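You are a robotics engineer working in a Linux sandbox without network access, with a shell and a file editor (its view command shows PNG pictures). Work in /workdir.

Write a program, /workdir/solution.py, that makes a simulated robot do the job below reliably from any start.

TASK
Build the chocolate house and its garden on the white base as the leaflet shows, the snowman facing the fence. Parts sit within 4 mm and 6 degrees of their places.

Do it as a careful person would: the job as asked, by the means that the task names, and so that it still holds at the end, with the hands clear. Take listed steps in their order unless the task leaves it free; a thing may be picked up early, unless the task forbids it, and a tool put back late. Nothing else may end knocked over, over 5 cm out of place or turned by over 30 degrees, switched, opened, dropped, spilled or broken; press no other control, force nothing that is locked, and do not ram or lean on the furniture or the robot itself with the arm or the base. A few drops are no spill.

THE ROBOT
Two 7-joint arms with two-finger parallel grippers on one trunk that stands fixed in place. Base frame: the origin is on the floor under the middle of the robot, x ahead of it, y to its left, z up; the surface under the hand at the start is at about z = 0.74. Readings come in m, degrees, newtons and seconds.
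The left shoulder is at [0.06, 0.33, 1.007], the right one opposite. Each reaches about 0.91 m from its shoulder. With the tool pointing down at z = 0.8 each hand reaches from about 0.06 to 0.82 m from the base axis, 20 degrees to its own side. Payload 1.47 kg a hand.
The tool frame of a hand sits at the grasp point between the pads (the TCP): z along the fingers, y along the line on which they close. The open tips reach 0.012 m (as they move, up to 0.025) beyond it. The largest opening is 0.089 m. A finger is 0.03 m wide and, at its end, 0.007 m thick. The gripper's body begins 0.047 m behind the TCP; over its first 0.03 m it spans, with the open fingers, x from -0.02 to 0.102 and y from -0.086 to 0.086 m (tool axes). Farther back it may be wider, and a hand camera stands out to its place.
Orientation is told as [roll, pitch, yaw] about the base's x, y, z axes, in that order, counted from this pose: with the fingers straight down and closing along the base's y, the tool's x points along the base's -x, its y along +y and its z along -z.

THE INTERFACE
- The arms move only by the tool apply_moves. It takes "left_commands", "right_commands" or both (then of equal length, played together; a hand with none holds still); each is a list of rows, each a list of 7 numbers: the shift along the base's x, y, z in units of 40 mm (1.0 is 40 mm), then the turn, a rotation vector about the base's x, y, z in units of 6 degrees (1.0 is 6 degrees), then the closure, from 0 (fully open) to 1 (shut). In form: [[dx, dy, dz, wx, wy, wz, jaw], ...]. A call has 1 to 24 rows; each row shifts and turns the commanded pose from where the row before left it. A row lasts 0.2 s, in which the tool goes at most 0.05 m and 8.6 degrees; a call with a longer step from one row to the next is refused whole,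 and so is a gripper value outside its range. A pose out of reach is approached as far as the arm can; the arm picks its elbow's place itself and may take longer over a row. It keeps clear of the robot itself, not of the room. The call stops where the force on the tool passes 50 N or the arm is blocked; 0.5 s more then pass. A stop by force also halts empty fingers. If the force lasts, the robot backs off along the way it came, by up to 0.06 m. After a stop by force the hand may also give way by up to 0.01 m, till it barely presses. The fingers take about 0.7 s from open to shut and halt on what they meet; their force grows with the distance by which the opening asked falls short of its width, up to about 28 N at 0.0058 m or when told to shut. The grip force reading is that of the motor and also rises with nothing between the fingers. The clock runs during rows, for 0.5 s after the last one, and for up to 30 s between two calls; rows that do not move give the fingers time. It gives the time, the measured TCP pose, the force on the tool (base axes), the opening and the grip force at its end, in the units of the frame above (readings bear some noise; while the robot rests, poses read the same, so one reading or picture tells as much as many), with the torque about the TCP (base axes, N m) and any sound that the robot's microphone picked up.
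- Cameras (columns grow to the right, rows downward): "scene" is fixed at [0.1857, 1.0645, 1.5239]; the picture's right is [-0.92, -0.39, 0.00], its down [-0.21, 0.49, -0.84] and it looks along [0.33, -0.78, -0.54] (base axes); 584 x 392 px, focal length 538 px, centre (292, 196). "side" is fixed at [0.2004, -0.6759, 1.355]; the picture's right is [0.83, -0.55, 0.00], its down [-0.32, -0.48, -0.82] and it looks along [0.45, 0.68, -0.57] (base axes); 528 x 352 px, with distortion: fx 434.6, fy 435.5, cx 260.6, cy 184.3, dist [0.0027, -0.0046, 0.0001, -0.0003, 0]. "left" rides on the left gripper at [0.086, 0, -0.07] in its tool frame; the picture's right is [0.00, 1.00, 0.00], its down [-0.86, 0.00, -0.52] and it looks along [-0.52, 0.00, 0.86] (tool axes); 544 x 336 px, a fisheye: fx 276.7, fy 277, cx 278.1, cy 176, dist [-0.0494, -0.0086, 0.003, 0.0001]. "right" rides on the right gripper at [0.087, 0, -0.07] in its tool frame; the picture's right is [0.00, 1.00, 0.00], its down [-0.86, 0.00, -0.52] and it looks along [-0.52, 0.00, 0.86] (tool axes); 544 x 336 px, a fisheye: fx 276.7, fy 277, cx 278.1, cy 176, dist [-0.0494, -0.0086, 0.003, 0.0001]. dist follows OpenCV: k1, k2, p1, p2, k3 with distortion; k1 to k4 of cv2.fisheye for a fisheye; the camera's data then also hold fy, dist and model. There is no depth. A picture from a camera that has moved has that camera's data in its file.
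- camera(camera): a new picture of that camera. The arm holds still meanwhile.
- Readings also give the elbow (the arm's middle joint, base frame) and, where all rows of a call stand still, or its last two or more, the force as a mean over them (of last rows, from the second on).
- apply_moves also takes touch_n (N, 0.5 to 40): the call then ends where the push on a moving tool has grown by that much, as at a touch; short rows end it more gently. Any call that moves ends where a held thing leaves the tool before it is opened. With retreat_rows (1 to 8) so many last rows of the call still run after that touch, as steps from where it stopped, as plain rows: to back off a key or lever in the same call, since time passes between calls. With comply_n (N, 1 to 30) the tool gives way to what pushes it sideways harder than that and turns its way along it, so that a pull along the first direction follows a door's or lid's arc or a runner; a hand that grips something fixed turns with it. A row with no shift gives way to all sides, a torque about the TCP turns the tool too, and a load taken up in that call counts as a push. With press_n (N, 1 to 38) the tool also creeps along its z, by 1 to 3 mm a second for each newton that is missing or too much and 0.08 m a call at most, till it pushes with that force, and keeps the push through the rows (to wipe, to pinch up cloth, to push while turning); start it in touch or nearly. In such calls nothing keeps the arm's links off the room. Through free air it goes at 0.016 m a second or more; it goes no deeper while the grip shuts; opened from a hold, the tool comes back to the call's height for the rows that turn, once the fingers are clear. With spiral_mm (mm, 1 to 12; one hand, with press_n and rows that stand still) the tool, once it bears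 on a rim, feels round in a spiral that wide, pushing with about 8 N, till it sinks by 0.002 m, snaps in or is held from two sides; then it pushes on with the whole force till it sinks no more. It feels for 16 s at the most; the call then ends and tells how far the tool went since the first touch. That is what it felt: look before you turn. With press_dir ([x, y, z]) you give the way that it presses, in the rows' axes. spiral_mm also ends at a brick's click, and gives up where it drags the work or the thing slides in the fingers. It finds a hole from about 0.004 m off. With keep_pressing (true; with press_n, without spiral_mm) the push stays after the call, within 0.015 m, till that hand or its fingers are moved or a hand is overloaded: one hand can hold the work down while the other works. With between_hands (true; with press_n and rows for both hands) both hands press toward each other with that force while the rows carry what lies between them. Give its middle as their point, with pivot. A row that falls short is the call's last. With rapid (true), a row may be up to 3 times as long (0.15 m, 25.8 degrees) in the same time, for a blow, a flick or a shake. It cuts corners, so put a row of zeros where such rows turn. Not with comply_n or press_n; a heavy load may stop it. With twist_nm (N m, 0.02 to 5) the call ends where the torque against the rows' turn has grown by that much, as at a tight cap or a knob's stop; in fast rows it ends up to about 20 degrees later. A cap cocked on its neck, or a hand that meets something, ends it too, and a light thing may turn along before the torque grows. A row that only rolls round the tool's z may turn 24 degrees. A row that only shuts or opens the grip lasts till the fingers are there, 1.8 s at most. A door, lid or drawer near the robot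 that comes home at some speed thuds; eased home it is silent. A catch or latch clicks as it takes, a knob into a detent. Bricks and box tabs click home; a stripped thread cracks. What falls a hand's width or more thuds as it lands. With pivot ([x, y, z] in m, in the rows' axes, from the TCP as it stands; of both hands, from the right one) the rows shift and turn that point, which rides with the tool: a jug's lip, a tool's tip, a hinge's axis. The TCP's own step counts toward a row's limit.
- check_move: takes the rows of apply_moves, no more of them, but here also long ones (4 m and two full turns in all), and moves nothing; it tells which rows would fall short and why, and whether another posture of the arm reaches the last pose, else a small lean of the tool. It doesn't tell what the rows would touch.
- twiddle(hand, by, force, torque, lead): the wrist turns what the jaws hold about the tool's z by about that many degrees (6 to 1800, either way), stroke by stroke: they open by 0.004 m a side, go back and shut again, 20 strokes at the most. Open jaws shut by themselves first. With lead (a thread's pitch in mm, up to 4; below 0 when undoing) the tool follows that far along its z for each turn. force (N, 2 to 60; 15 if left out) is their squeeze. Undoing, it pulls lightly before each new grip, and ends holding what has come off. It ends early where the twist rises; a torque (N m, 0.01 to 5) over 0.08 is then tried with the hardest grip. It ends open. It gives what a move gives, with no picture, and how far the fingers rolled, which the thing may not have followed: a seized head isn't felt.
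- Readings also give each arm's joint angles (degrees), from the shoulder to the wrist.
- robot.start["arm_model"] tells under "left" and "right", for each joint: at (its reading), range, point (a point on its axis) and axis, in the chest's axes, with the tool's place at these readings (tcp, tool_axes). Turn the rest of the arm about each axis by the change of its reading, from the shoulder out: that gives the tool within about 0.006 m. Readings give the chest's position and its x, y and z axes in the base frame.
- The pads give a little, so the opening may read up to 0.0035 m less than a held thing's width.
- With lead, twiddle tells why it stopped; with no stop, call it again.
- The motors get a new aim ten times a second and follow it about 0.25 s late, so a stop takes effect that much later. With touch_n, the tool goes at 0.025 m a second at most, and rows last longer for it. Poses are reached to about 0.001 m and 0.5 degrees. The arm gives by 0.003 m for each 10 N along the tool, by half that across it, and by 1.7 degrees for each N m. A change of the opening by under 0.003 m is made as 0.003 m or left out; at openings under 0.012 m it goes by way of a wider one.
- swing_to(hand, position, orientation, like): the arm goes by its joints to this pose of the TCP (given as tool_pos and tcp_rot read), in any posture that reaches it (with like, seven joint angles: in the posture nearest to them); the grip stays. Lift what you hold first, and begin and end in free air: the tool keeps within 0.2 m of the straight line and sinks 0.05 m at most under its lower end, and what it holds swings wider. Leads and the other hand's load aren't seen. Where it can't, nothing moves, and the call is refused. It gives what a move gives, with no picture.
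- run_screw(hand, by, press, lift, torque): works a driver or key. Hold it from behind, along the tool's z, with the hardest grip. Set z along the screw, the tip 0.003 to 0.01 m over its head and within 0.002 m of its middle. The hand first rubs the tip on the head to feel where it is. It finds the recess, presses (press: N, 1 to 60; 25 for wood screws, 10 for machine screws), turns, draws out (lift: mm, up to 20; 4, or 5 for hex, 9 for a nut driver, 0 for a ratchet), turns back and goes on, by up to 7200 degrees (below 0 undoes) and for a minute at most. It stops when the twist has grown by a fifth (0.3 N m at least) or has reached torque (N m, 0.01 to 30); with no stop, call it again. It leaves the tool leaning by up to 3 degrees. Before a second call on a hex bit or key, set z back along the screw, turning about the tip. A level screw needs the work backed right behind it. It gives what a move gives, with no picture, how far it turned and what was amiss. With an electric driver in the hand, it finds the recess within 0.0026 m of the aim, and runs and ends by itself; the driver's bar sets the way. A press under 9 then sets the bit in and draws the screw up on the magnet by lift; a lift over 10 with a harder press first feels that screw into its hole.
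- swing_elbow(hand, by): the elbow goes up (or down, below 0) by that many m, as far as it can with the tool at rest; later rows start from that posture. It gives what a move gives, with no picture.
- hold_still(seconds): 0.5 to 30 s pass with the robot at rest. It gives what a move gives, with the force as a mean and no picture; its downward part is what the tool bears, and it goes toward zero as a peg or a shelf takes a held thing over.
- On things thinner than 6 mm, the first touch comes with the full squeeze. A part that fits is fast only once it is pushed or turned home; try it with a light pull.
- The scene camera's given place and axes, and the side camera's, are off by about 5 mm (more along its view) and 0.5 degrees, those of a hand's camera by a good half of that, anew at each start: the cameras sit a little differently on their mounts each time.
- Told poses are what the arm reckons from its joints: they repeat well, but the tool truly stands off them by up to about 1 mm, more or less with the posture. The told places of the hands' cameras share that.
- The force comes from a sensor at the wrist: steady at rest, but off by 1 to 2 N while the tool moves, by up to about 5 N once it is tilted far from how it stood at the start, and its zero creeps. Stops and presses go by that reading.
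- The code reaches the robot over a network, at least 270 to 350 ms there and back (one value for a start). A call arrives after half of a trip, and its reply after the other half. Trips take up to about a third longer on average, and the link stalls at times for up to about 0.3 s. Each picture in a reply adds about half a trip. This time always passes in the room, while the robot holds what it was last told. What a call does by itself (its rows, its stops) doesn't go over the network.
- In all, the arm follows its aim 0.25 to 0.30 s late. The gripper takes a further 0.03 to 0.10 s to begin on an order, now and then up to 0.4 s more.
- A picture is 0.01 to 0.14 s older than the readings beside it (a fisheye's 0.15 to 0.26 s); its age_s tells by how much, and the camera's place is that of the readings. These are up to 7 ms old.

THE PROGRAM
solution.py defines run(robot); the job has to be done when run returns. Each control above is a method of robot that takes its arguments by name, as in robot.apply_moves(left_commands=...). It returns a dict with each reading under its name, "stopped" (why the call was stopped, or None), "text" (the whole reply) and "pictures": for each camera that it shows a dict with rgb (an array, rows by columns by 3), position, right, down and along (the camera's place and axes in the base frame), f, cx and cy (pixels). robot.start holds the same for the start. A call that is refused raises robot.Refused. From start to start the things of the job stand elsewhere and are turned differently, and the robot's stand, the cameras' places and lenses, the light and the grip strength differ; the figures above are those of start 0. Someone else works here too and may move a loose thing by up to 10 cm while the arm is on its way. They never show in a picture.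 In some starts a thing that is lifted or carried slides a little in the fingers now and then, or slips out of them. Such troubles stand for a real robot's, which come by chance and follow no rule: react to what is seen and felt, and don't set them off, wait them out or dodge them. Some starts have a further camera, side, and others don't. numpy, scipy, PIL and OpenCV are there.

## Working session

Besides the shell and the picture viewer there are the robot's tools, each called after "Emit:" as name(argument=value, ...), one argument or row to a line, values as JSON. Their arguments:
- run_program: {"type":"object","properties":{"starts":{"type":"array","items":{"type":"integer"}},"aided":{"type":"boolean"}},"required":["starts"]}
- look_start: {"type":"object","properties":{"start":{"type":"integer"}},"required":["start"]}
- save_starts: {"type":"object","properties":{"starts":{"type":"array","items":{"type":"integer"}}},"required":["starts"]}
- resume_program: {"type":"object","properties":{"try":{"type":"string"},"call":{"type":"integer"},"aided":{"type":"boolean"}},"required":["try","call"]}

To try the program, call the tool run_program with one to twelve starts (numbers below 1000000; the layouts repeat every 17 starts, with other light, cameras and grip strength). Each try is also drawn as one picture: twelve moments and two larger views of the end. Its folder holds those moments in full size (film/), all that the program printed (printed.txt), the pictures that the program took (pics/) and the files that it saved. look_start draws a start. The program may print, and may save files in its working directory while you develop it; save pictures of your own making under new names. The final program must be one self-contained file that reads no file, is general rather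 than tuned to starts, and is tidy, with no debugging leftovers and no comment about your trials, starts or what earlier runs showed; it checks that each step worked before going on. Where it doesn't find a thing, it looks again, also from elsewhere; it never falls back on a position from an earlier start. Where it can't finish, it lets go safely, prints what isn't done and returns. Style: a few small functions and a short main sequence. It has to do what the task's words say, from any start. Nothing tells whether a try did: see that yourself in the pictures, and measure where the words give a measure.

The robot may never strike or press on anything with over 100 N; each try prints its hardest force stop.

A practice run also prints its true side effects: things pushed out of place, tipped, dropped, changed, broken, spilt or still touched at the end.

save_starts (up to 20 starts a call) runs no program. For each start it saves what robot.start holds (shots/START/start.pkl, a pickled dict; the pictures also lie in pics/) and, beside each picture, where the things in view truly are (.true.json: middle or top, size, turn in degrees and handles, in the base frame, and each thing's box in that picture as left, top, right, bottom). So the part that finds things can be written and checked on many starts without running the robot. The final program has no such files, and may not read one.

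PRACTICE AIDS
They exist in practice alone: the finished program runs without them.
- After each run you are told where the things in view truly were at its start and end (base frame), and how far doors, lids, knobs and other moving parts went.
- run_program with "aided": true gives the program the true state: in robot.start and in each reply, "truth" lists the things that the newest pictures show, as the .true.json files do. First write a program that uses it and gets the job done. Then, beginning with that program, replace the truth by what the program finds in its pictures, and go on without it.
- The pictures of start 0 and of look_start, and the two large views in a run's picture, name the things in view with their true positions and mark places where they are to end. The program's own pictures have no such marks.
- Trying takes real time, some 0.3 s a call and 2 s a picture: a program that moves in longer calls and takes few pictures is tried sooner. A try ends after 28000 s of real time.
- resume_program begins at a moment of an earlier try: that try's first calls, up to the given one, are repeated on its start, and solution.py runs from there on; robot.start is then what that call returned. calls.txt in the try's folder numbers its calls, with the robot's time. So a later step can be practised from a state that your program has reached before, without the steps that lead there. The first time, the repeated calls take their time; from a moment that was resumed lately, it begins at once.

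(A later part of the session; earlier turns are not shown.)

View /workdir/v/m1.png

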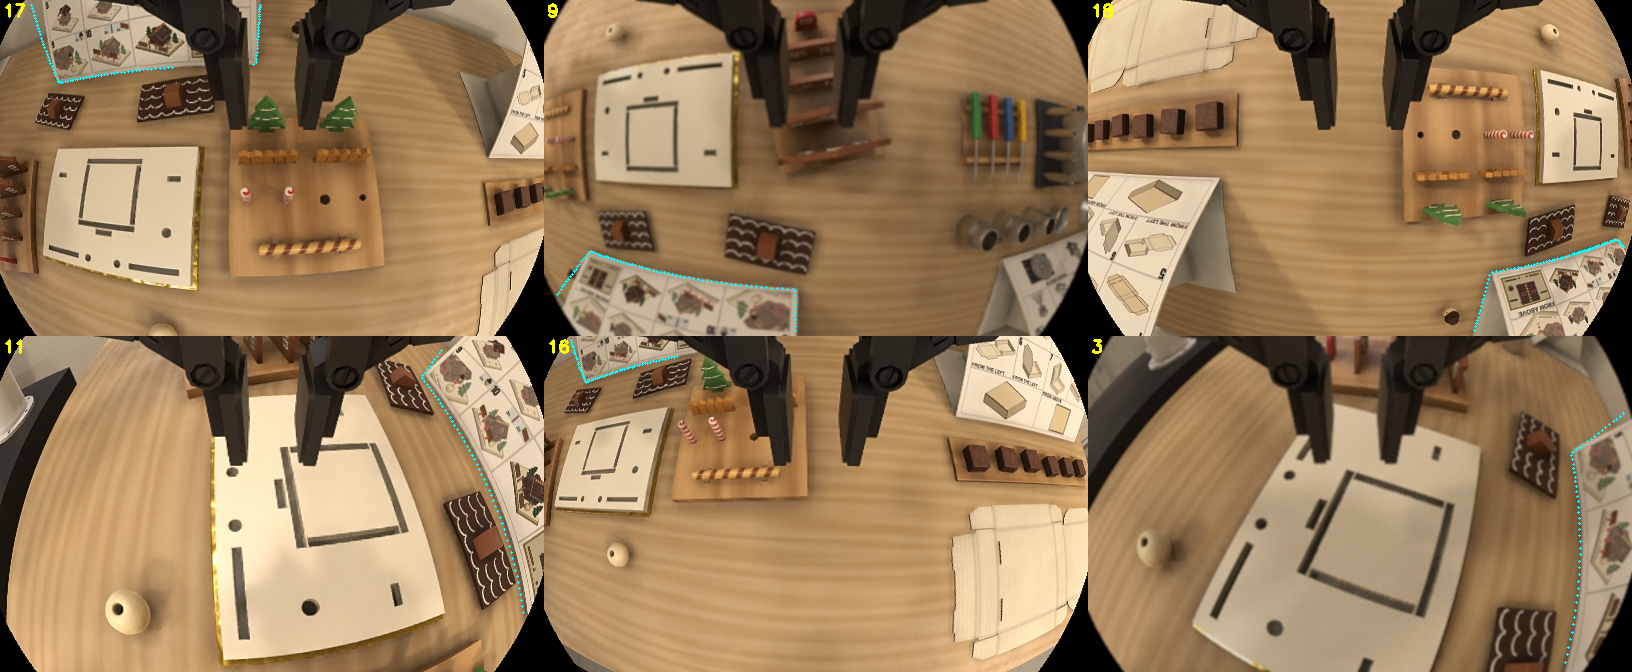

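```bash
cd /workdir; ls; wc -l src/*.py; cat src/a_geometry.py src/b_kit.py
```

```text
__pycache__
dev
pics
runs
shots
solution.py
src
start0
v
  260 src/a_geometry.py
   70 src/b_kit.py
  416 src/c_vision.py
  236 src/d_arm.py
  127 src/e_parts.py
  205 src/f_scene.py
  175 src/g_plan.py
  265 src/h_job.py
 1754 total
"""Build the chocolate house and its garden, in the order of the leaflet.

Lengths are in mm, angles in degrees and poses are 4 x 4 matrices in the robot's base frame.
"""
import collections
import contextlib
import functools
import itertools

import cv2
import numpy as np
from numpy.linalg import inv, norm
from scipy import ndimage
from scipy.optimize import least_squares
from scipy.sparse.csgraph import dijkstra
from scipy.spatial import ConvexHull
from scipy.spatial.transform import Rotation


class Trouble(Exception):
    """A step did not work."""


class Lost(Trouble):
    """A thing is not where it was thought to be."""

    def __init__(self, thing):
        super().__init__(f"the {thing.name} is not where it was")
        self.thing = thing


# ---------------------------------------------------------------- poses

def shift(x=0.0, y=0.0, z=0.0):
    pose = np.eye(4)
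    pose[:3, 3] = x, y, z
    return pose


def posed(shifts, turns):
    """The poses given by arrays of shifts and of rotation vectors."""
    poses = np.tile(np.eye(4), (*np.shape(turns)[:-1], 1, 1))
    poses[..., :3, 3] = shifts
    poses[..., :3, :3] = Rotation.from_rotvec(np.reshape(turns, (-1, 3)), True).as_matrix().reshape(*np.shape(turns), 3)
    return poses


def twist(step):
    return posed(step[:3], step[3:6])


def untwist(pose):
    return np.r_[pose[:3, 3], Rotation.from_matrix(pose[:3, :3]).as_rotvec(degrees=True)]


def turn(axis, angle):
    return twist(angle * np.eye(6)[3 + "xyz".index(axis)])


def carry(pose, points):
    return points @ pose[:3, :3].T + pose[:3, 3]


def unit(vectors):
    return vectors / (norm(vectors, axis=-1, keepdims=True) + 1e-12)


def bearing(vector):
    return np.degrees(np.arctan2(vector[1], vector[0]))


def sine(angle):
    return np.sin(np.radians(angle))


def gap(start, goal):
    """Shift and turn from one pose to another, in the base's axes."""
    return np.r_[goal[:3, 3] - start[:3, 3], untwist(goal @ inv(start))[3:]]


def stepped(pose, step):
    """The pose shifted, and turned about its own origin, in the base's axes."""
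    return shift(*pose[:3, 3]) @ twist(step) @ shift(*-pose[:3, 3]) @ pose


DOWN = turn("y", 180)


# ---------------------------------------------------------------- shapes

class Solid:
    """A convex solid: its bounding planes and points along its edges."""

    def __init__(self, corners, colour=None, spacing=2.5):
        self.corners, self.colour = np.array(corners, float), colour
        hull = ConvexHull(self.corners)
        self.planes = np.unique(hull.equations.round(5), axis=0)
        self.middle = self.corners.mean(0)
        self.radius = norm(self.corners - self.middle, axis=1).max()
        edges = []
        for face, others in enumerate(hull.neighbors):
            for corner, other in enumerate(others):
                first, second = hull.equations[[face, other], :3]
                if face < other and first @ second < 0.9999:
                    a, b = self.corners[np.delete(hull.simplices[face], corner)]
                    edges += [[p, unit(b - a), first, second, first + second] for p in dots(a, b, spacing)]
        self.edges = np.array(edges)

    def entry(self, origin, rays):
        """How far along each unit ray the solid begins; infinite for a miss."""
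        found, toward = np.full(len(rays), np.inf), self.middle - origin
        near = (rays @ toward) ** 2 > toward @ toward - self.radius ** 2
        if not near.any():
            return found
        slope = rays[near] @ self.planes[:, :3].T + 1e-12
        length = -(self.planes @ np.r_[origin, 1]) / slope
        enter = np.where(slope < 0, length, -np.inf).max(1)
        leave = np.where(slope > 0, length, np.inf).min(1)
        found[near] = np.where((enter < leave) & (enter > 0), enter, np.inf)
        return found

    def depths(self, points):
        """How far each point lies outside; below zero within."""
        return (points @ self.planes[:, :3].T + self.planes[:, 3]).max(1)

    def distance(self, points, limit=30.0):
        return self.depths(points[norm(points - self.middle, axis=1) < self.radius + limit]).min(initial=limit)


class Shape:
    """Convex solids joined rigidly.

    Marks are edges drawn on a face; they stand in for the outline. A round shape names the axis it is round about."""

    def __init__(self, solids, marks=None, axis=None):
        self.solids, self.marks, self.axis = solids, marks, axis
        self.telling = np.array([name != axis for name in "xyz"])
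        self.edges = np.concatenate([solid.edges for solid in solids])
        self.points, self.corners = self.edges[:, 0], np.concatenate([np.zeros((1, 3))] + [solid.corners for solid in solids])
        self.middle = np.array([0, 0, self.corners[:, 2].min() + self.corners[:, 2].max()]) / 2

    def spin(self, rotation):
        """A rotation, made about the shape's middle."""
        return shift(*self.middle) @ rotation @ shift(*-self.middle)


class Thing:
    """A shape at a pose. It moves along with its carrier, if it has one."""

    def __init__(self, name, shape, pose=np.eye(4), carrier=None):
        self.name, self.shape, self.local, self.carrier = name, shape, pose, carrier
        self.upright = True

    @property
    def pose(self):
        return self.local if self.carrier is None else self.carrier.pose @ self.local

    @pose.setter
    def pose(self, pose):
        self.local = pose if self.carrier is None else inv(self.carrier.pose) @ pose

    @property
    def state(self):
        return self.carrier, self.local, self.upright

    @state.setter
    def state(self, state):
        self.carrier, self.local, self.upright = state

    @property
    def middle(self):
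        return carry(self.pose, self.shape.middle)

    def put_on(self, carrier):
        pose = self.pose
        self.carrier = carrier
        self.pose = pose

    @property
    def level(self):
        """Whether it stands upright or lies flat."""
        return self.upright or abs(self.pose[2, :3]).max() > 0.99999

    def spans(self, doubt):
        """How far it may be off along and about its own axes."""
        up = np.array([0, 0, 1]) if self.upright else abs(self.pose[2, :3]).round()
        moving, turning = (1 - up, up / 2) if self.level else np.ones((2, 3))
        return doubt * np.r_[moving, turning * self.shape.telling]

    def at(self, pose):
        return Thing(self.name, self.shape, pose)

    def entry(self, origin, rays):
        local = inv(self.pose)
        origin, rays = carry(local, origin), rays @ local[:3, :3].T
        return np.min([solid.entry(origin, rays) for solid in self.shape.solids], axis=0)

    def distance(self, other):
        """The clearance to another thing, up to 30 mm; below zero where they overlap."""
        found = []
        for a, b in ((self, other), (other, self)):
            points = carry(inv(a.pose) @ b.pose, b.shape.points)
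            found += [solid.distance(points) for solid in a.shape.solids]
        return min(found)

    def sinks_into(self, other):
        """Whether it reaches well into another thing, other than by one of its openings."""
        points = np.concatenate([solid.edges[:, 0] for solid in self.shape.solids if solid.colour])
        points, marks = carry(inv(other.pose) @ self.pose, points), other.shape.marks
        sunk = points[np.min([solid.depths(points) for solid in other.shape.solids], axis=0) < -3]
        if marks is None:
            return len(sunk) > 0
        nearest = marks[norm(sunk[:, None] - marks[:, 0], axis=2).argmin(1)]
        return (((sunk - nearest[:, 0]) * nearest[:, 4])[:, :2].sum(1) < -3).any()


def dots(a, b, spacing):
    count = max(1, round(norm(b - a) / spacing))
    return a + (np.arange(count)[:, None] + 0.5) / count * (b - a)


def box(xs, ys, zs, colour=None, spacing=2.5):
    return Solid(list(itertools.product(xs, ys, zs)), colour, spacing)


def plate(outline, colour, thickness=7.0, x=0.0):
    """A convex outline in x and z, given thickness along y."""
    return Solid([(x + u, y, v) for u, v in outline for y in (-thickness / 2, thickness / 2)], colour)


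def mirrored(half):
    return half + [(-u, v) for u, v in half if u]


def turned(profile, colour, sides=20):
    """A convex profile of (radius, z) swept round the z axis."""
    angles = np.arange(sides) * 2 * np.pi / sides
    return Solid([(r * np.cos(a), r * np.sin(a), z) for r, z in profile for a in angles], colour)


def ball(radius, height, colour, top=80):
    angles = np.radians(np.linspace(-80, top, 11))
    return turned([(radius * np.cos(a), height + radius * np.sin(a)) for a in angles], colour)


def rim(corners, z, spacing=3.0):
    """Edge marks round a level polygon; the dark side is to the left of its course."""
    corners = np.array([(x, y, z) for x, y in corners], float)
    up, marks = np.array([0.0, 0.0, 1.0]), []
    for a, b in zip(corners, np.roll(corners, -1, axis=0)):
        marks += [[p, unit(b - a), up, -up, np.cross(up, unit(b - a))] for p in dots(a, b, spacing)]
    return np.array(marks)


def oblong(x, y, half_x, half_y):
    return [(x - half_x, y - half_y), (x + half_x, y - half_y), (x + half_x, y + half_y), (x - half_x, y + half_y)]


def circle(x, y, radius, sides=16):
    return [(x + radius * np.cos(a), y + radius * np.sin(a)) for a in np.arange(sides) * 2 * np.pi / sides]


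# ---------------------------------------------------------------- the kit
# A part's origin is the middle of its foot. The base's origin is the middle of its top, with the fence toward -y.

BOARD, SOCKET = 16.0, 10.0
SLOPE = np.degrees(np.arctan(0.75))


def openings(slots, holes=()):
    """Marks round the slots (middle and half sizes) and the holes (middle and radius) of a board."""
    return np.concatenate([rim(oblong(*slot), 0) for slot in slots] + [rim(circle(*hole), 0) for hole in holes])


def scallop(x, y):
    """Marks along both sides of an arc of icing on a roof."""
    return np.concatenate([rim([(x + (6.7 + side) * sine(90 + angle), y - np.sign(side) * (9.7 + side) * sine(angle))
                                for angle in range(-60, 61, 24)], 11, 5)[:5] for side in (1.2, -1.2)])


SLAB = box((-130, 130), (-90, 90), (-BOARD, 0), "white", 5)
BASE = Shape([SLAB], np.r_[SLAB.edges[SLAB.edges[:, 0, 2] > -0.1], openings(
    [(0, -24.5, 50.35, 3.85), (0, 68.5, 50.35, 3.85), (-46.5, 22, 3.85, 40.85), (46.5, 22, 3.85, 40.85),
     (0, -34.5, 14.35, 3.85), (-101, 45, 9.35, 3.85), (101, 45, 9.35, 3.85), (-80, -74, 35.35, 3.85),
     (80, -74, 35.35, 3.85)], [(97, -25, 6.45), (-26, -74, 5.45), (26, -74, 5.45)])])
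RACK = Shape([box((-68, 68), (-102, 102), (-BOARD, 0), spacing=8)], openings(
    [(0, 84, 50.35, 3.85), (0, 42, 50.35, 3.85), (0, 0, 40.85, 3.85), (0, -42, 40.85, 3.85), (0, -84, 14.35, 3.85)]))
TRAY = Shape([box((-95, 95), (-108, 96), (-BOARD, 0), spacing=8)], openings(
    [(-47, 77, 9.35, 3.85), (47, 77, 9.35, 3.85), (-47, 33, 35.35, 3.85), (47, 33, 35.35, 3.85)],
    [(-72, -19, 5.45), (-26, -19, 5.45), (22, -19, 6.45), (72, -19, 4.3)]))
GABLE = Shape([plate(mirrored([(50, 0), (50, 62.5), (0, 100)]), "brown")]
              + [plate([(side * u, v) for u, v in outline], "brown") for side in (-1, 1) for outline in
                 ([(50, 50), (58.5, 50), (57, 57.3), (50, 62.5)], [(58.5, 50), (65.4, 60), (61.2, 62.9), (57, 57.3)])])
WALL = Shape([plate(mirrored([(40.5, 0), (40.5, 61)]), "brown")])
DOOR = Shape([plate(mirrored([(14, 0)] + circle(0, 42, 14)[:4] + [(0, 56)]), "red")])
ROOF = Shape([box((-34, 34), (-61, 61), (3.7, 10.7), "dark"), plate([(20, 10.7), (0, 31), (-20, 10.7)], "brown", 24)])
ICING = Shape(ROOF.solids, np.concatenate([scallop(x, side * y) for x in (-26.7, -8.6, 9.5, 25.6)
                                           for y in (29.4, 49.1) for side in (-1, 1)]))
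WAFER = Shape([Solid([(x, y, z) for x in (-60, 60) for y, z in circle(0, 6.5, 6.5, 20)], "striped")], axis="x")
TREE = Shape([plate(mirrored(half), "green") for half in
              ([(9, 0), (9, 18)], [(25, 18), (12, 42)], [(19, 42), (8, 63)], [(13.5, 63), (0, 88)])])
BALL = np.array([0.0, 0.0, 23.0])
BODY = Shape([ball(17.7, BALL[2], "cream", 66), turned([(6, 0), (6, 7)], "cream")], axis="z")
HEAD = Shape([ball(12, 18.3, "hatted"), turned([(3.5, 0), (3.5, 8)], None), turned([(12.5, 28), (12.5, 30)], "dark"),
              turned([(8, 30), (8, 41)], "dark"),
              Solid([(x, 11, z) for x, z in circle(0, 18.3, 2, 8)] + [(0, 20, 18.3)], None, 1)], axis="z")
STICK = Shape([turned([(5, 0), (5, 60)], "candy")], axis="z")
FENCE = Shape([plate(mirrored([(7, 0), (7, 33), (0, 40)]), "orange", x=x) for x in range(-28, 29, 14)])
BEYOND = Shape([box((-2000, 2000), (-2000, 2000), (-1000, 0), spacing=4000)])


@functools.lru_cache(None)
def hand_shape(opening):
    """The gripper with its camera and wrist, in the tool's frame."""
    half = opening / 2
    tip = fingertip(opening)
    finger = [(half, tip), (half + 7, tip), (half + 32, tip - 59), (half + 26, tip - 68), (half, tip - 45)]
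    knuckle = [(half + 32, tip - 59), (60 + 0.31 * opening, -42 - 0.28 * opening), (62, -85), (20, -80)]
    solids = [Solid([(x, side * y, z) for x in (-width, width) for y, z in outline], spacing=4)
              for side in (-1, 1) for outline, width in ((finger, 15.5), (knuckle, 9))]
    body = [(x, y, z) for xs, half_y, z in (((-22, 30), 42, -47), ((-34, 38), 52, -62), ((-45, 45), 52, -270))
            for x in xs for y in (-half_y, half_y)]
    camera = [(x, y, z) for x, z in ((74, -78), (90, -58), (112, -80), (45, -140), (35, -125)) for y in (-15, 15)]
    return Shape(solids + [Solid(body, spacing=6), Solid(camera, spacing=5),
                           box((-64, -34), (-20, 20), (-125, -78), spacing=5)])


def fingertip(opening):
    """How far the tips reach beyond the TCP; the fingers ride on a parallelogram."""
    return np.sqrt(55 ** 2 - (opening / 2 - 9) ** 2) - 29.9
```

```bash
cd /workdir; cat src/c_vision.py
```

```text
# ---------------------------------------------------------------- seeing

WORKSPACE = np.float32(np.moveaxis(np.mgrid[280:860:6, -560:561:6, 3:112:6], 0, -1))

# Brightness, redness and blueness on a log scale against the table's wood, with their spread.
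TONES = {"wood": ((0, 0, 0), (0.35, 0.05, 0.06)), "board": ((-0.15, 0.1, -0.1), (0.35, 0.05, 0.06)),
         "white": ((0.5, -0.14, 0.2), (0.35, 0.04, 0.05)), "cream": ((0.3, -0.09, 0.08), (0.3, 0.035, 0.05)),
         "brown": ((-0.7, 0.25, -0.08), (0.3, 0.08, 0.09)), "dark": ((-1.1, 0.12, 0.1), (0.33, 0.09, 0.08)),
         "red": ((-0.4, 0.65, 0.2), (0.4, 0.2, 0.12)), "green": ((-0.6, -0.5, -0.32), (0.4, 0.17, 0.14)),
         "orange": ((-0.35, 0.28, -0.42), (0.35, 0.12, 0.11)), "candy": ((0.05, 0.15, 0.2), (0.35, 0.14, 0.08))}
AKIN = {"brown": "dark", "dark": "brown", "candy": "red", "hatted": "dark"}


def sample(image, pixels):
    pixels = pixels.astype(np.float32)
    return cv2.remap(image, pixels[..., 0], pixels[..., 1], cv2.INTER_CUBIC, borderMode=cv2.BORDER_REPLICATE)


def halved(image):
    """Every other pixel of every other row, in one line."""
    return image[:-1:2, :-1:2].reshape(-1, *image.shape[2:])


def stripes(brightness, colour):
    """The bands of a picture along which dark spots of a colour take turns with light ones."""
    dark, light = ((3 * cv2.morphologyEx(brightness, peaks, np.ones((size, size))) - 0.4).clip(0, 1)
                   for peaks, size in ((cv2.MORPH_BLACKHAT, 7), (cv2.MORPH_TOPHAT, 13)))
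    return np.minimum(*[4 * cv2.morphologyEx(cv2.GaussianBlur(spots, (0, 0), 1.2), cv2.MORPH_CLOSE, np.ones((11, 11)))
                        for spots in (dark * colour, light)]).clip(0, 1)


def told_camera(picture):
    pose = shift(*1000 * np.array(picture["position"]))
    pose[:3, :3] = Rotation.from_matrix(np.array([picture[k] for k in ("right", "down", "along")]).T).as_matrix()
    return pose


class View:
    """A picture from a hand's fisheye camera, with that hand in the way."""

    def __init__(self, picture, camera, hand):
        self.rgb = np.asarray(picture["rgb"], np.float32)
        self.focal = np.array([picture["f"], picture.get("fy", picture["f"])])
        self.centre = np.array([picture["cx"], picture["cy"]])
        self.lens = np.r_[np.array(picture["dist"])[3::-1], 1.0]
        self.camera, self.hand = camera, hand
        lit = (cv2.blur(self.rgb.max(2), (3, 3)) > 9).astype(np.uint8)
        self.field = cv2.erode(cv2.fillConvexPoly(0 * lit, cv2.convexHull(cv2.findNonZero(lit)), 1),
                               np.ones((9, 9), np.uint8), borderValue=0)
        self.clear = self.without(self.field, [Thing("fingers", Shape(hand.shape.solids[:4]), hand.pose)])

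    def pixels(self, points):
        local = (points - self.camera[:3, 3]) @ self.camera[:3, :3]
        angle = np.minimum(np.arctan2(norm(local[..., :2], axis=-1), local[..., 2]), 1.5)
        return unit(local[..., :2]) * (angle * np.polyval(self.lens, angle ** 2))[..., None] * self.focal + self.centre

    def rays(self):
        """The direction in which each pixel of the halved picture looks."""
        spread = (halved(np.indices(self.field.T.shape).T) - self.centre) / self.focal
        angles = np.linspace(0, 1.5, 200)
        angle = np.interp(norm(spread, axis=1), angles * np.polyval(self.lens, angles ** 2), angles)
        return np.c_[unit(spread) * np.sin(angle)[:, None], np.cos(angle)] @ self.camera[:3, :3].T

    def without(self, mask, things):
        """A mask of the picture with some things cut out."""
        mask = mask.copy()
        for thing in things:
            for solid in thing.shape.solids:
                cv2.fillConvexPoly(mask, cv2.convexHull(np.int32(self.pixels(carry(thing.pose, solid.edges[:, 0])))), 0)
        return mask

    @staticmethod
    def shows(pixels, mask):
        column, row = np.clip(pixels.round().astype(int), 0, np.array(mask.shape[::-1]) - 1).T
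        return mask[row, column].T > 0

    def colours(self, points, others):
        """The colour at each of an array of points; nan where the point is hidden."""
        pixels, sight = self.pixels(points.reshape(-1, 3)), points.reshape(-1, 3) - self.camera[:3, 3]
        seen, rays, far = self.shows(pixels, self.clear), unit(sight), norm(sight, axis=1)
        for other in others:
            seen &= other.entry(self.camera[:3, 3], rays) > far - 1
        colours = sample(self.rgb, pixels.reshape(len(points), -1, 2)).clip(0).reshape(-1, 3)
        return np.where(seen[:, None], colours, np.nan).reshape(points.shape)

    def tones(self, table):
        """For each colour of the kit, how much each pixel of the halved picture looks like it, next to the table's wood."""
        level = np.log(cv2.GaussianBlur(self.rgb, (0, 0), 0.8) + 8)
        tone = np.dstack([level.mean(2), level[..., 0] - level[..., 1], level[..., 2] - level[..., 1]])
        wood = self.pixels(WORKSPACE[:, :, 0] + (0, 0, table))
        tone = (tone - np.median(sample(tone, wood)[self.shows(wood, self.clear)], axis=0))[:-1:2, :-1:2]
        near = {name: np.exp(-0.5 * (((tone - mean) / spread) ** 2).sum(2)) for name, (mean, spread) in TONES.items()}
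        total = sum(near.values()) + 0.003
        like = {name: np.float32(value / total) for name, value in near.items()}
        return {**like, "hatted": like["cream"], "striped": stripes(np.float32(tone[..., 0]), like["brown"])
                * (like["board"] + like["brown"] + like["orange"])}

    def outline(self, thing, others):
        """The points of a thing's outline that the picture should show, with the direction out of the thing."""
        eye = self.camera[:3, 3]
        edges = thing.shape.edges if thing.shape.marks is None else thing.shape.marks
        points = carry(thing.pose, edges[:, 0])
        tangent, first, second, outward = np.moveaxis(edges[:, 1:] @ thing.pose[:3, :3].T, 1, 0)
        sight = points - eye
        normal = unit(np.cross(tangent, sight))
        normal *= np.sign((normal * outward).sum(1))[:, None]
        keep = ((first * sight).sum(1) * (second * sight).sum(1) < 0) & self.shows(self.pixels(points), self.field)
        keep &= norm(np.cross(tangent, unit(sight)), axis=1) > 0.25
        points, normal, sight = points[keep], normal[keep], sight[keep]
        depth = norm(sight, axis=1)
        inner, outer = (unit(unit(sight) + side * 1.5 / self.focal[0] * normal) for side in (-1, 1))
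        seen = np.ones(len(points), bool)
        if thing.shape.marks is None:
            seen = np.isinf(thing.entry(eye, outer))
        for other in [self.hand] + others:
            if other is not thing:
                seen &= (other.entry(eye, inner) > depth - 1) & (other.entry(eye, outer) > depth - 1)
        return points[seen], normal[seen]


class Trace:
    """The strength of edges found across the outline of a thing in one view."""
    STEP = 0.25

    def __init__(self, view, thing, others, reach):
        self.view = view
        self.points, normal = view.outline(thing, others)
        self.start = view.pixels(self.points)
        along = unit(view.pixels(self.points + 0.1 * unit(np.cross(normal, self.points - view.camera[:3, 3])))
                     - self.start)
        self.across = along[:, ::-1] * (1, -1)
        self.across *= np.sign(((view.pixels(self.points + 0.1 * normal) - self.start) * self.across).sum(1))[:, None]
        self.offsets = np.arange(-reach - 2, reach + 2.01, self.STEP)
        self.strength = np.zeros((len(self.points), len(self.offsets)))
        if len(self.points):
            line = self.start[:, None] + self.offsets[:, None] * self.across[:, None]
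            profile = sum(sample(view.rgb, line + k * along[:, None]) for k in (-1, 0, 1)) / 3
            slope = ndimage.gaussian_filter1d(profile, 2.5, axis=1, order=1) / self.STEP
            strength = norm(slope, axis=2) if thing.shape.marks is None else np.maximum(-slope.sum(2) / 1.73, 0)
            self.strength = strength / (norm(profile, axis=2).mean(1, keepdims=True) + 60)

    def moved(self, change):
        """How many pixels each point goes across its edge when the things are moved."""
        return ((self.view.pixels(carry(change, self.points)) - self.start) * self.across).sum(1)

    def nearest(self, expected):
        """The offset of the clear edge closest to the expected one; nan where there is none."""
        before, here, after = self.strength[:, :-2], self.strength[:, 1:-1], self.strength[:, 2:]
        peak = (here > before) & (here >= after) & (here > 0.018)
        peak &= here > 0.45 * ndimage.maximum_filter1d(here, 13, axis=1)
        place = self.offsets[1:-1] + self.STEP * 0.5 * (before - after) / np.minimum(before - 2 * here + after, -1e-9)
        miss = np.where(peak, abs(place - expected[:, None]), np.inf)
        return np.where(peak.any(1), place[np.arange(len(place)), miss.argmin(1)], np.nan)


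def best_trial(traces, slopes, spans):
    """The step that lays the outline on the most edges, sought on ever finer grids."""
    count = int(min(15, 7000 ** (1 / len(spans)))) | 1
    grid = np.array(list(itertools.product(np.linspace(-1, 1, count), repeat=len(spans))))
    rows = np.arange(0, len(slopes), 1 + len(slopes) // 400)
    strength, slopes = np.concatenate([trace.strength for trace in traces])[rows], slopes[rows]
    best = np.zeros(len(spans))
    for zoom in (1.0, 0.3):
        blur = max(1.0, zoom * np.median(norm(slopes * spans, axis=1)) / count / Trace.STEP)
        score = ndimage.gaussian_filter1d(strength / (strength + 0.04), blur, axis=1)
        score -= score.mean(1, keepdims=True)
        trials = best + zoom * spans * grid
        best = trials[sum(np.interp(trials @ slope, traces[0].offsets, row, 0, 0) for slope, row in zip(slopes, score)).argmax()]
    return best


def fit(thing, views, others, spans, traced=None):
    """Move a thing so that its outline, or that of what it carries, lies on the pictures' edges.

    spans holds how far it may be off along and about its own axes. Returns the share of the outline that is met."""
    spans = np.array(spans, float)
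    free = np.flatnonzero(spans)
    total, share = np.zeros(len(free)), 0.0

    def change(step):
        return thing.pose @ twist(step @ np.eye(6)[free]) @ inv(thing.pose)

    for stage in range(3):
        traces = [Trace(view, part, others, 3 if stage else 16) for view in views for part in traced or [thing]]
        slopes = np.array([np.concatenate([trace.moved(change(0.01 * axis)) for trace in traces]) / 0.01
                           for axis in np.eye(len(free))]).T
        if len(slopes) < 12:
            return 0.0
        step = np.r_[np.zeros(len(free)) if stage else best_trial(traces, slopes, spans[free]), 0.0]
        slopes = np.c_[slopes, np.ones(len(slopes))]
        ends = np.cumsum([len(trace.points) for trace in traces])[:-1]
        prior = np.diag(np.r_[1 / spans[free] ** 2, 10.0])
        for scale in (1.5, 1.0, 0.7, 0.5, 0.5):
            expected = slopes @ step
            found = np.concatenate([t.nearest(e) for t, e in zip(traces, np.split(expected, ends))])
            miss = np.nan_to_num(found - expected, nan=99.0)
            weighted = slopes.T / (1 + (miss / scale) ** 2) ** 2
            step += np.linalg.solve(weighted @ slopes + prior, weighted @ miss - prior @ (step + np.r_[total, 0]))
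        thing.pose, total, share = change(step[:-1]) @ thing.pose, total + step[:-1], np.mean(abs(miss) < 0.8)
    return share


class Evidence:
    """Where a view shows some colours, as far as the known things don't account for them."""

    def __init__(self, view, colours, known, table):
        self.view, self.rows, self.columns = view, *(side // 2 for side in view.field.shape)
        rays, tones, maps = view.rays(), view.tones(table), []
        self.depth = np.float32(np.min([thing.entry(view.camera[:3, 3], rays) for thing in known], axis=0)) + 2
        for colour in colours:
            akin = AKIN.get(colour, colour)
            alike = [Thing(thing.name, Shape([solid]), thing.pose) for thing in known for solid in thing.shape.solids
                     if solid.colour in (colour, akin)]
            fresh = halved(cv2.erode(view.without(np.ones_like(view.clear), alike), np.ones((3, 3))))
            like = tones[colour] + 0.7 * tones[akin] * (akin != colour)
            like = cv2.morphologyEx(like, cv2.MORPH_CLOSE, np.ones((3, 3))).ravel()
            maps.append(np.float32([like * fresh, 1 - like * (1 - fresh)]) * halved(view.clear))
        self.maps, angles = np.concatenate(maps, axis=1), np.linspace(0.01, 1.2, 50)
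        self.scale = np.float32(np.polyfit(np.cos(angles), angles * np.polyval(view.lens, angles ** 2) / np.sin(angles), 3))

    def shown(self, points, colours, poses):
        """For points that ride with each of a stack of poses: how much they show their colours, and how much they count."""
        local = np.float32(inv(self.view.camera) @ poses)[:, :3]
        x, y, z = np.moveaxis(local[..., :3] @ points.T + local[..., 3:], 1, 0)
        far = np.sqrt(x * x + y * y + z * z)
        scale = np.polyval(self.scale, (z / far).clip(0)) / far
        (fx, fy), (cx, cy) = np.float32([self.view.focal, self.view.centre + 1]) / 2
        pixel = (np.int32((y * scale * fy + cy).clip(0, self.rows - 1)) * self.columns
                 + np.int32((x * scale * fx + cx).clip(0, self.columns - 1)))
        return self.maps[:, pixel + len(self.depth) * colours] * ((far < self.depth[pixel]) * (300 / far.clip(200)) ** 2)


class Search:
    """A search for a thing, or for what it carries, by its colours."""

    def __init__(self, thing, traced, views, known, table):
        self.shape, self.table, self.random = thing.shape, table, np.random.default_rng(0)
        self.colours = sorted({solid.colour for part in traced for solid in part.shape.solids} - {None})
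        self.evidence = [Evidence(view, self.colours, known, table) for view in views]
        skin, fringe = zip(*(self.probes(part, inv(thing.pose) @ part.pose, -np.inf if part is thing else SOCKET)
                             for part in traced))
        self.skin, self.fringe = self.evenly(sum(skin, []), 300), self.evenly(sum(fringe, []), 150)
        self.middle = self.skin[0].mean(0)
        self.floors = [other for other in known if other.shape in (BASE, RACK, TRAY, BEYOND)]

    def probes(self, part, pose, lowest):
        """Points on a part's skin and just beyond its edges, each with two normals and the number of its colour."""
        solids, skin, fringe = part.shape.solids, [], []
        cloud = self.random.uniform(part.shape.corners.min(0), part.shape.corners.max(0), (12000, 3))
        for solid in filter(lambda solid: solid.colour, solids):
            points = cloud[abs(solid.depths(cloud) + 1) < 0.7]
            normals = solid.planes[(points @ solid.planes[:, :3].T + solid.planes[:, 3]).argmax(1), :3]
            beyond = solid.edges[:, 0] + 5 * unit(solid.edges[:, 4])
            for group, at, first, second in ((skin, points, normals, normals), (fringe, beyond, *solid.edges[:, 2:4].swapaxes(0, 1))):
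                free = np.min([other.depths(at + first + second) for other in solids], axis=0) > 0
                rows = np.c_[carry(pose, at), first @ pose[:3, :3].T, second @ pose[:3, :3].T]
                group.extend((*row, self.colours.index(solid.colour)) for row in rows[free & (at[:, 2] > lowest)])
        return skin, fringe

    def evenly(self, probes, count):
        """Some of the probes, in such an order that the first few are evenly spread too."""
        probes = np.float32(self.random.permutation(probes)[:4000])
        marks, chosen, apart = probes[:, :3] + 3 * probes[:, 3:6], [0], np.inf
        while len(chosen) < count:
            apart = np.minimum(apart, norm(marks - marks[chosen[-1]], axis=1))
            chosen.append(apart.argmax())
        return *np.split(probes[chosen, :9], 3, axis=1), np.int32(probes[chosen, 9])

    def scores(self, poses, thinning=1):
        """For a stack of poses, how well the thing's image covers the colours, and what share of it shows them."""
        (points, normals, _, colours), (beyond, first, second, tints) = (
            [column[:len(column) // thinning] for column in probes] for probes in (self.skin, self.fringe))
        total = hits = size = 0
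        for evidence in self.evidence:
            toward = np.float32(unit((inv(poses) @ evidence.view.camera[:, 3])[:, :3] - self.middle))
            hit, count = (evidence.shown(points, colours, poses) * (4 * toward @ normals.T).clip(0)).mean(2)
            rim = (toward @ first.T) * (toward @ second.T) < 0.08
            spilt, seen = (evidence.shown(beyond, tints, poses) * rim).mean(2)
            total += hit - 0.5 * (count - hit) - 0.8 * count * spilt / (seen + 0.01)
            hits, size = hits + hit, size + count
        for floor in self.floors:
            local = np.float32(inv(floor.pose) @ poses)[:, :3]
            low, high = np.float32([floor.shape.corners.min(0) + 1, floor.shape.corners.max(0) - 1])[..., None]
            places = local[..., :3] @ points[points[:, 2] > min(SOCKET, 0.6 * self.middle[2])][:40].T + local[..., 3:]
            total -= size * ((low < places) & (places < high)).all(1).mean(1)
        return total, hits / (size + 0.1)

    def seeds(self, tilts, levels, count):
        """Poses that have a point of the skin where its colour shows, each with one of these tilts and levels."""
        cells, random = WORKSPACE.reshape(-1, 3) + np.float32((0, 0, self.table)), self.random
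        chosen = random.integers(len(self.skin[0]), size=count)
        points, colours, anchors = self.skin[0][chosen], self.skin[3][chosen], np.zeros((count, 3))
        for colour in set(colours):
            hit, weight = sum(evidence.shown(cells, colour, np.eye(4)[None])[:, 0] for evidence in self.evidence)
            chance = np.float64(hit / (weight + 0.5)) ** 4 + 1e-12
            anchors[colours == colour] = random.choice(cells, sum(colours == colour), p=chance / chance.sum())
        poses = posed(0, np.outer(random.uniform(0, 360, count), (0, 0, 1))) @ random.choice(tilts, count)
        poses[:, :3, 3] = anchors - (poses[:, :3, :3] @ points[..., None])[..., 0]
        poses[:, 2, 3] = self.table + random.choice(levels, count) - (poses[:, 2, :3] @ self.shape.corners.T).min(1)
        return poses

    def middles(self, poses):
        return poses[..., :3, :] @ np.r_[self.middle, 1]

    def climb(self, poses, free):
        """Improve the best of some poses by ever finer trials, along and about the base's free axes."""
        def tried(steps, thinning):
            trials = posed(self.middles(poses)[:, None] + steps[..., :3], steps[..., 3:]) @ (
                posed(-self.middles(poses), 0 * steps[:, 0, 3:]) @ poses)[:, None]
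            return trials, self.scores(trials.reshape(-1, 4, 4), thinning)[0].reshape(len(poses), -1)

        scores = np.concatenate([self.scores(some, 4)[0] for some in np.array_split(poses, len(poses) // 600 + 1)])
        reach = np.repeat((0.7, 90 / norm(self.skin[0] - self.middle, axis=1).max()), 3) * free
        for spread, count in zip((9, 7, 5, 4, 3, 2, 2, 1.2, 1), np.geomspace(len(poses) / 250, 6, 9).round()):
            poses, thinning = poses[spread_out(self.middles(poses), scores, count, count // 3)], 1 + (spread > 3)
            steps = spread * reach * self.random.normal(size=(len(poses), 50, 6)) * (np.arange(50) > 0)[:, None]
            best = np.take_along_axis(steps, np.argsort(-tried(steps, thinning)[1])[:, :8, None], 1)
            trials, scores = tried(best.cumsum(1) / np.arange(1, 9)[:, None], thinning)
            poses, scores = trials[np.arange(len(poses)), scores.argmax(1)], scores.max(1)
        return poses[scores > 0.4 * scores.max()]


def spread_out(places, scores, count, crowd):
    """The numbers of the places that score best, with no more than a crowd of them close together."""
    chosen = []
    for index in np.argsort(-scores):
        if len(chosen) < count and (norm(places[chosen] - places[index], axis=1) < 30).sum() < crowd:
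            chosen.append(index)
    return chosen


def face_icing(thing, views, others, icing, flip, across):
    """Flip a model, or leave it, so that its lines of icing lie on the white in the pictures."""
    def brightness(pose):
        colours = np.concatenate([view.colours(carry(pose, icing), others) for view in views]).mean(1)
        return np.nansum(colours) / (np.isfinite(colours).sum() + 1)

    kept, flipped = (max(brightness(pose @ slip) for slip in across) for pose in (thing.pose, thing.pose @ flip))
    if flipped > 1.04 * kept:
        thing.pose = thing.pose @ flip
    return True


def face_roof(roof, views, others):
    """The scallops on a roof bulge toward its eave."""
    scallops = ICING.marks[:, 0] - 1.2 * ICING.marks[:, 4]
    return face_icing(roof, views, others, scallops, turn("z", 180), [shift(x) for x in np.arange(-3, 3.1, 0.5)])


def face_wall(wall, views, others):
    """The windows of a side wall lie above its middle."""
    bars = np.array([(x, y, z) for x in np.r_[-27:-8, 9:28] for y in (-4, 4) for z in (22, 33, 44)])
    slips = [shift(0, 0, z) for z in (-0.7, 0, 0.7)]
    return wall.upright or face_icing(wall, views, others, bars, WALL.spin(turn("y", 180)), slips)


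def face_stick(stick, views, others):
    """Either end of a stick may be its foot."""
    if stick.pose[2, 2] < -0.3:
        stick.pose = stick.pose @ STICK.spin(turn("x", 180))
    return True


def face_body(body, views, others):
    """Roll a fallen body's model, so that its hole lies on the dark spot in the pictures, or else is out of sight."""
    if body.upright:
        return True
    centre = carry(body.pose, BALL)
    turns = np.array([turn("z", yaw) for yaw in range(0, 360, 4)])[:, None] @ [turn("x", tilt) for tilt in range(21, 181, 3)]
    turns = turns.reshape(-1, 4, 4)
    rings = np.array([[(x, y, z) for x, y in circle(0, 0, radius, 8)] for radius, z in ((2, 15.2), (7, 15.6))])
    points = centre + np.einsum("nij,rpj->nrpi", turns[:, :3, :3], rings)
    score = 0.02 * turns[:, :3, 2] @ body.pose[:3, 2]
    for view in views:
        level = np.log(view.colours(points, [other for other in others if other is not body]) + 8).mean(3)
        facing = turns[:, :3, 2] @ unit(view.camera[:3, 3] - centre)
        score += np.nan_to_num((level[:, 1].min(1) - level[:, 0].mean(1)).clip(-0.05) - 0.05) * (3 * facing - 0.7).clip(0, 1)
    if turns[score.argmax(), :3, 2] @ body.pose[:3, 2] < sine(84):
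        body.pose = shift(*centre) @ turns[score.argmax()] @ shift(*-BALL)
    return True


def face_wafer(wafer, views, others):
    """Slide a wafer's model along to where the first view shows its six stripes, and then to where its ends are."""
    along = np.arange(-180, 181)
    toward = unit((carry(inv(wafer.pose), views[0].camera[:3, 3]) - WAFER.middle) * (0, 1, 1))
    line = carry(wafer.pose, np.outer(along, (1, 0, 0)) + WAFER.middle + 6.5 * toward)
    level = np.log(views[0].colours(line, [])[:, 1] + 8)
    dark = np.nan_to_num(np.minimum(np.roll(level, 9), np.roll(level, -9)) - level).clip(0, 0.3) / 0.3
    striped = np.mean([np.roll(ndimage.gaussian_filter1d(dark, 2), x) for x in range(-49, 47, 19)], axis=0)
    if striped.max() > max(0.5, striped[abs(along) < 12].max() + 0.08):
        wafer.pose = wafer.pose @ shift(along[striped.argmax()])
        fit(wafer, views, others, (8, 0, 0, 0, 0, 0))
    return striped.max() > 0.4


def face_head(head, views, others):
    """Turn the head's model so that its nose lies on the orange in the pictures, or else points away unseen."""
    if not head.upright:
        return False
    yaws = np.arange(360)
    strip = np.array([(x, y, 18.3) for x in (0, -4, 4) for y in np.arange(13, 18.1)])
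    points = np.array([carry(head.pose @ turn("z", yaw), strip) for yaw in yaws])
    hiding = [Thing("skull", Shape(HEAD.solids[:-1]), head.pose)] + [other for other in others if other is not head]
    score = 0.0
    for view in views:
        level = np.log(view.colours(points, hiding) + 8).reshape(len(yaws), 3, -1, 3)
        orange = level[..., 0] - level[..., 2]
        score += np.nan_to_num(orange[:, 0] - np.fmax(orange[:, 1], orange[:, 2])).mean(1)
    score = ndimage.gaussian_filter1d(score, 2, mode="wrap")
    seen = score.max() > 0.2
    behind = bearing(carry(inv(head.pose), np.mean([view.camera[:3, 3] for view in views], axis=0))) + 90
    head.pose = head.pose @ turn("z", yaws[score.argmax()] if seen else behind)
    return seen
```

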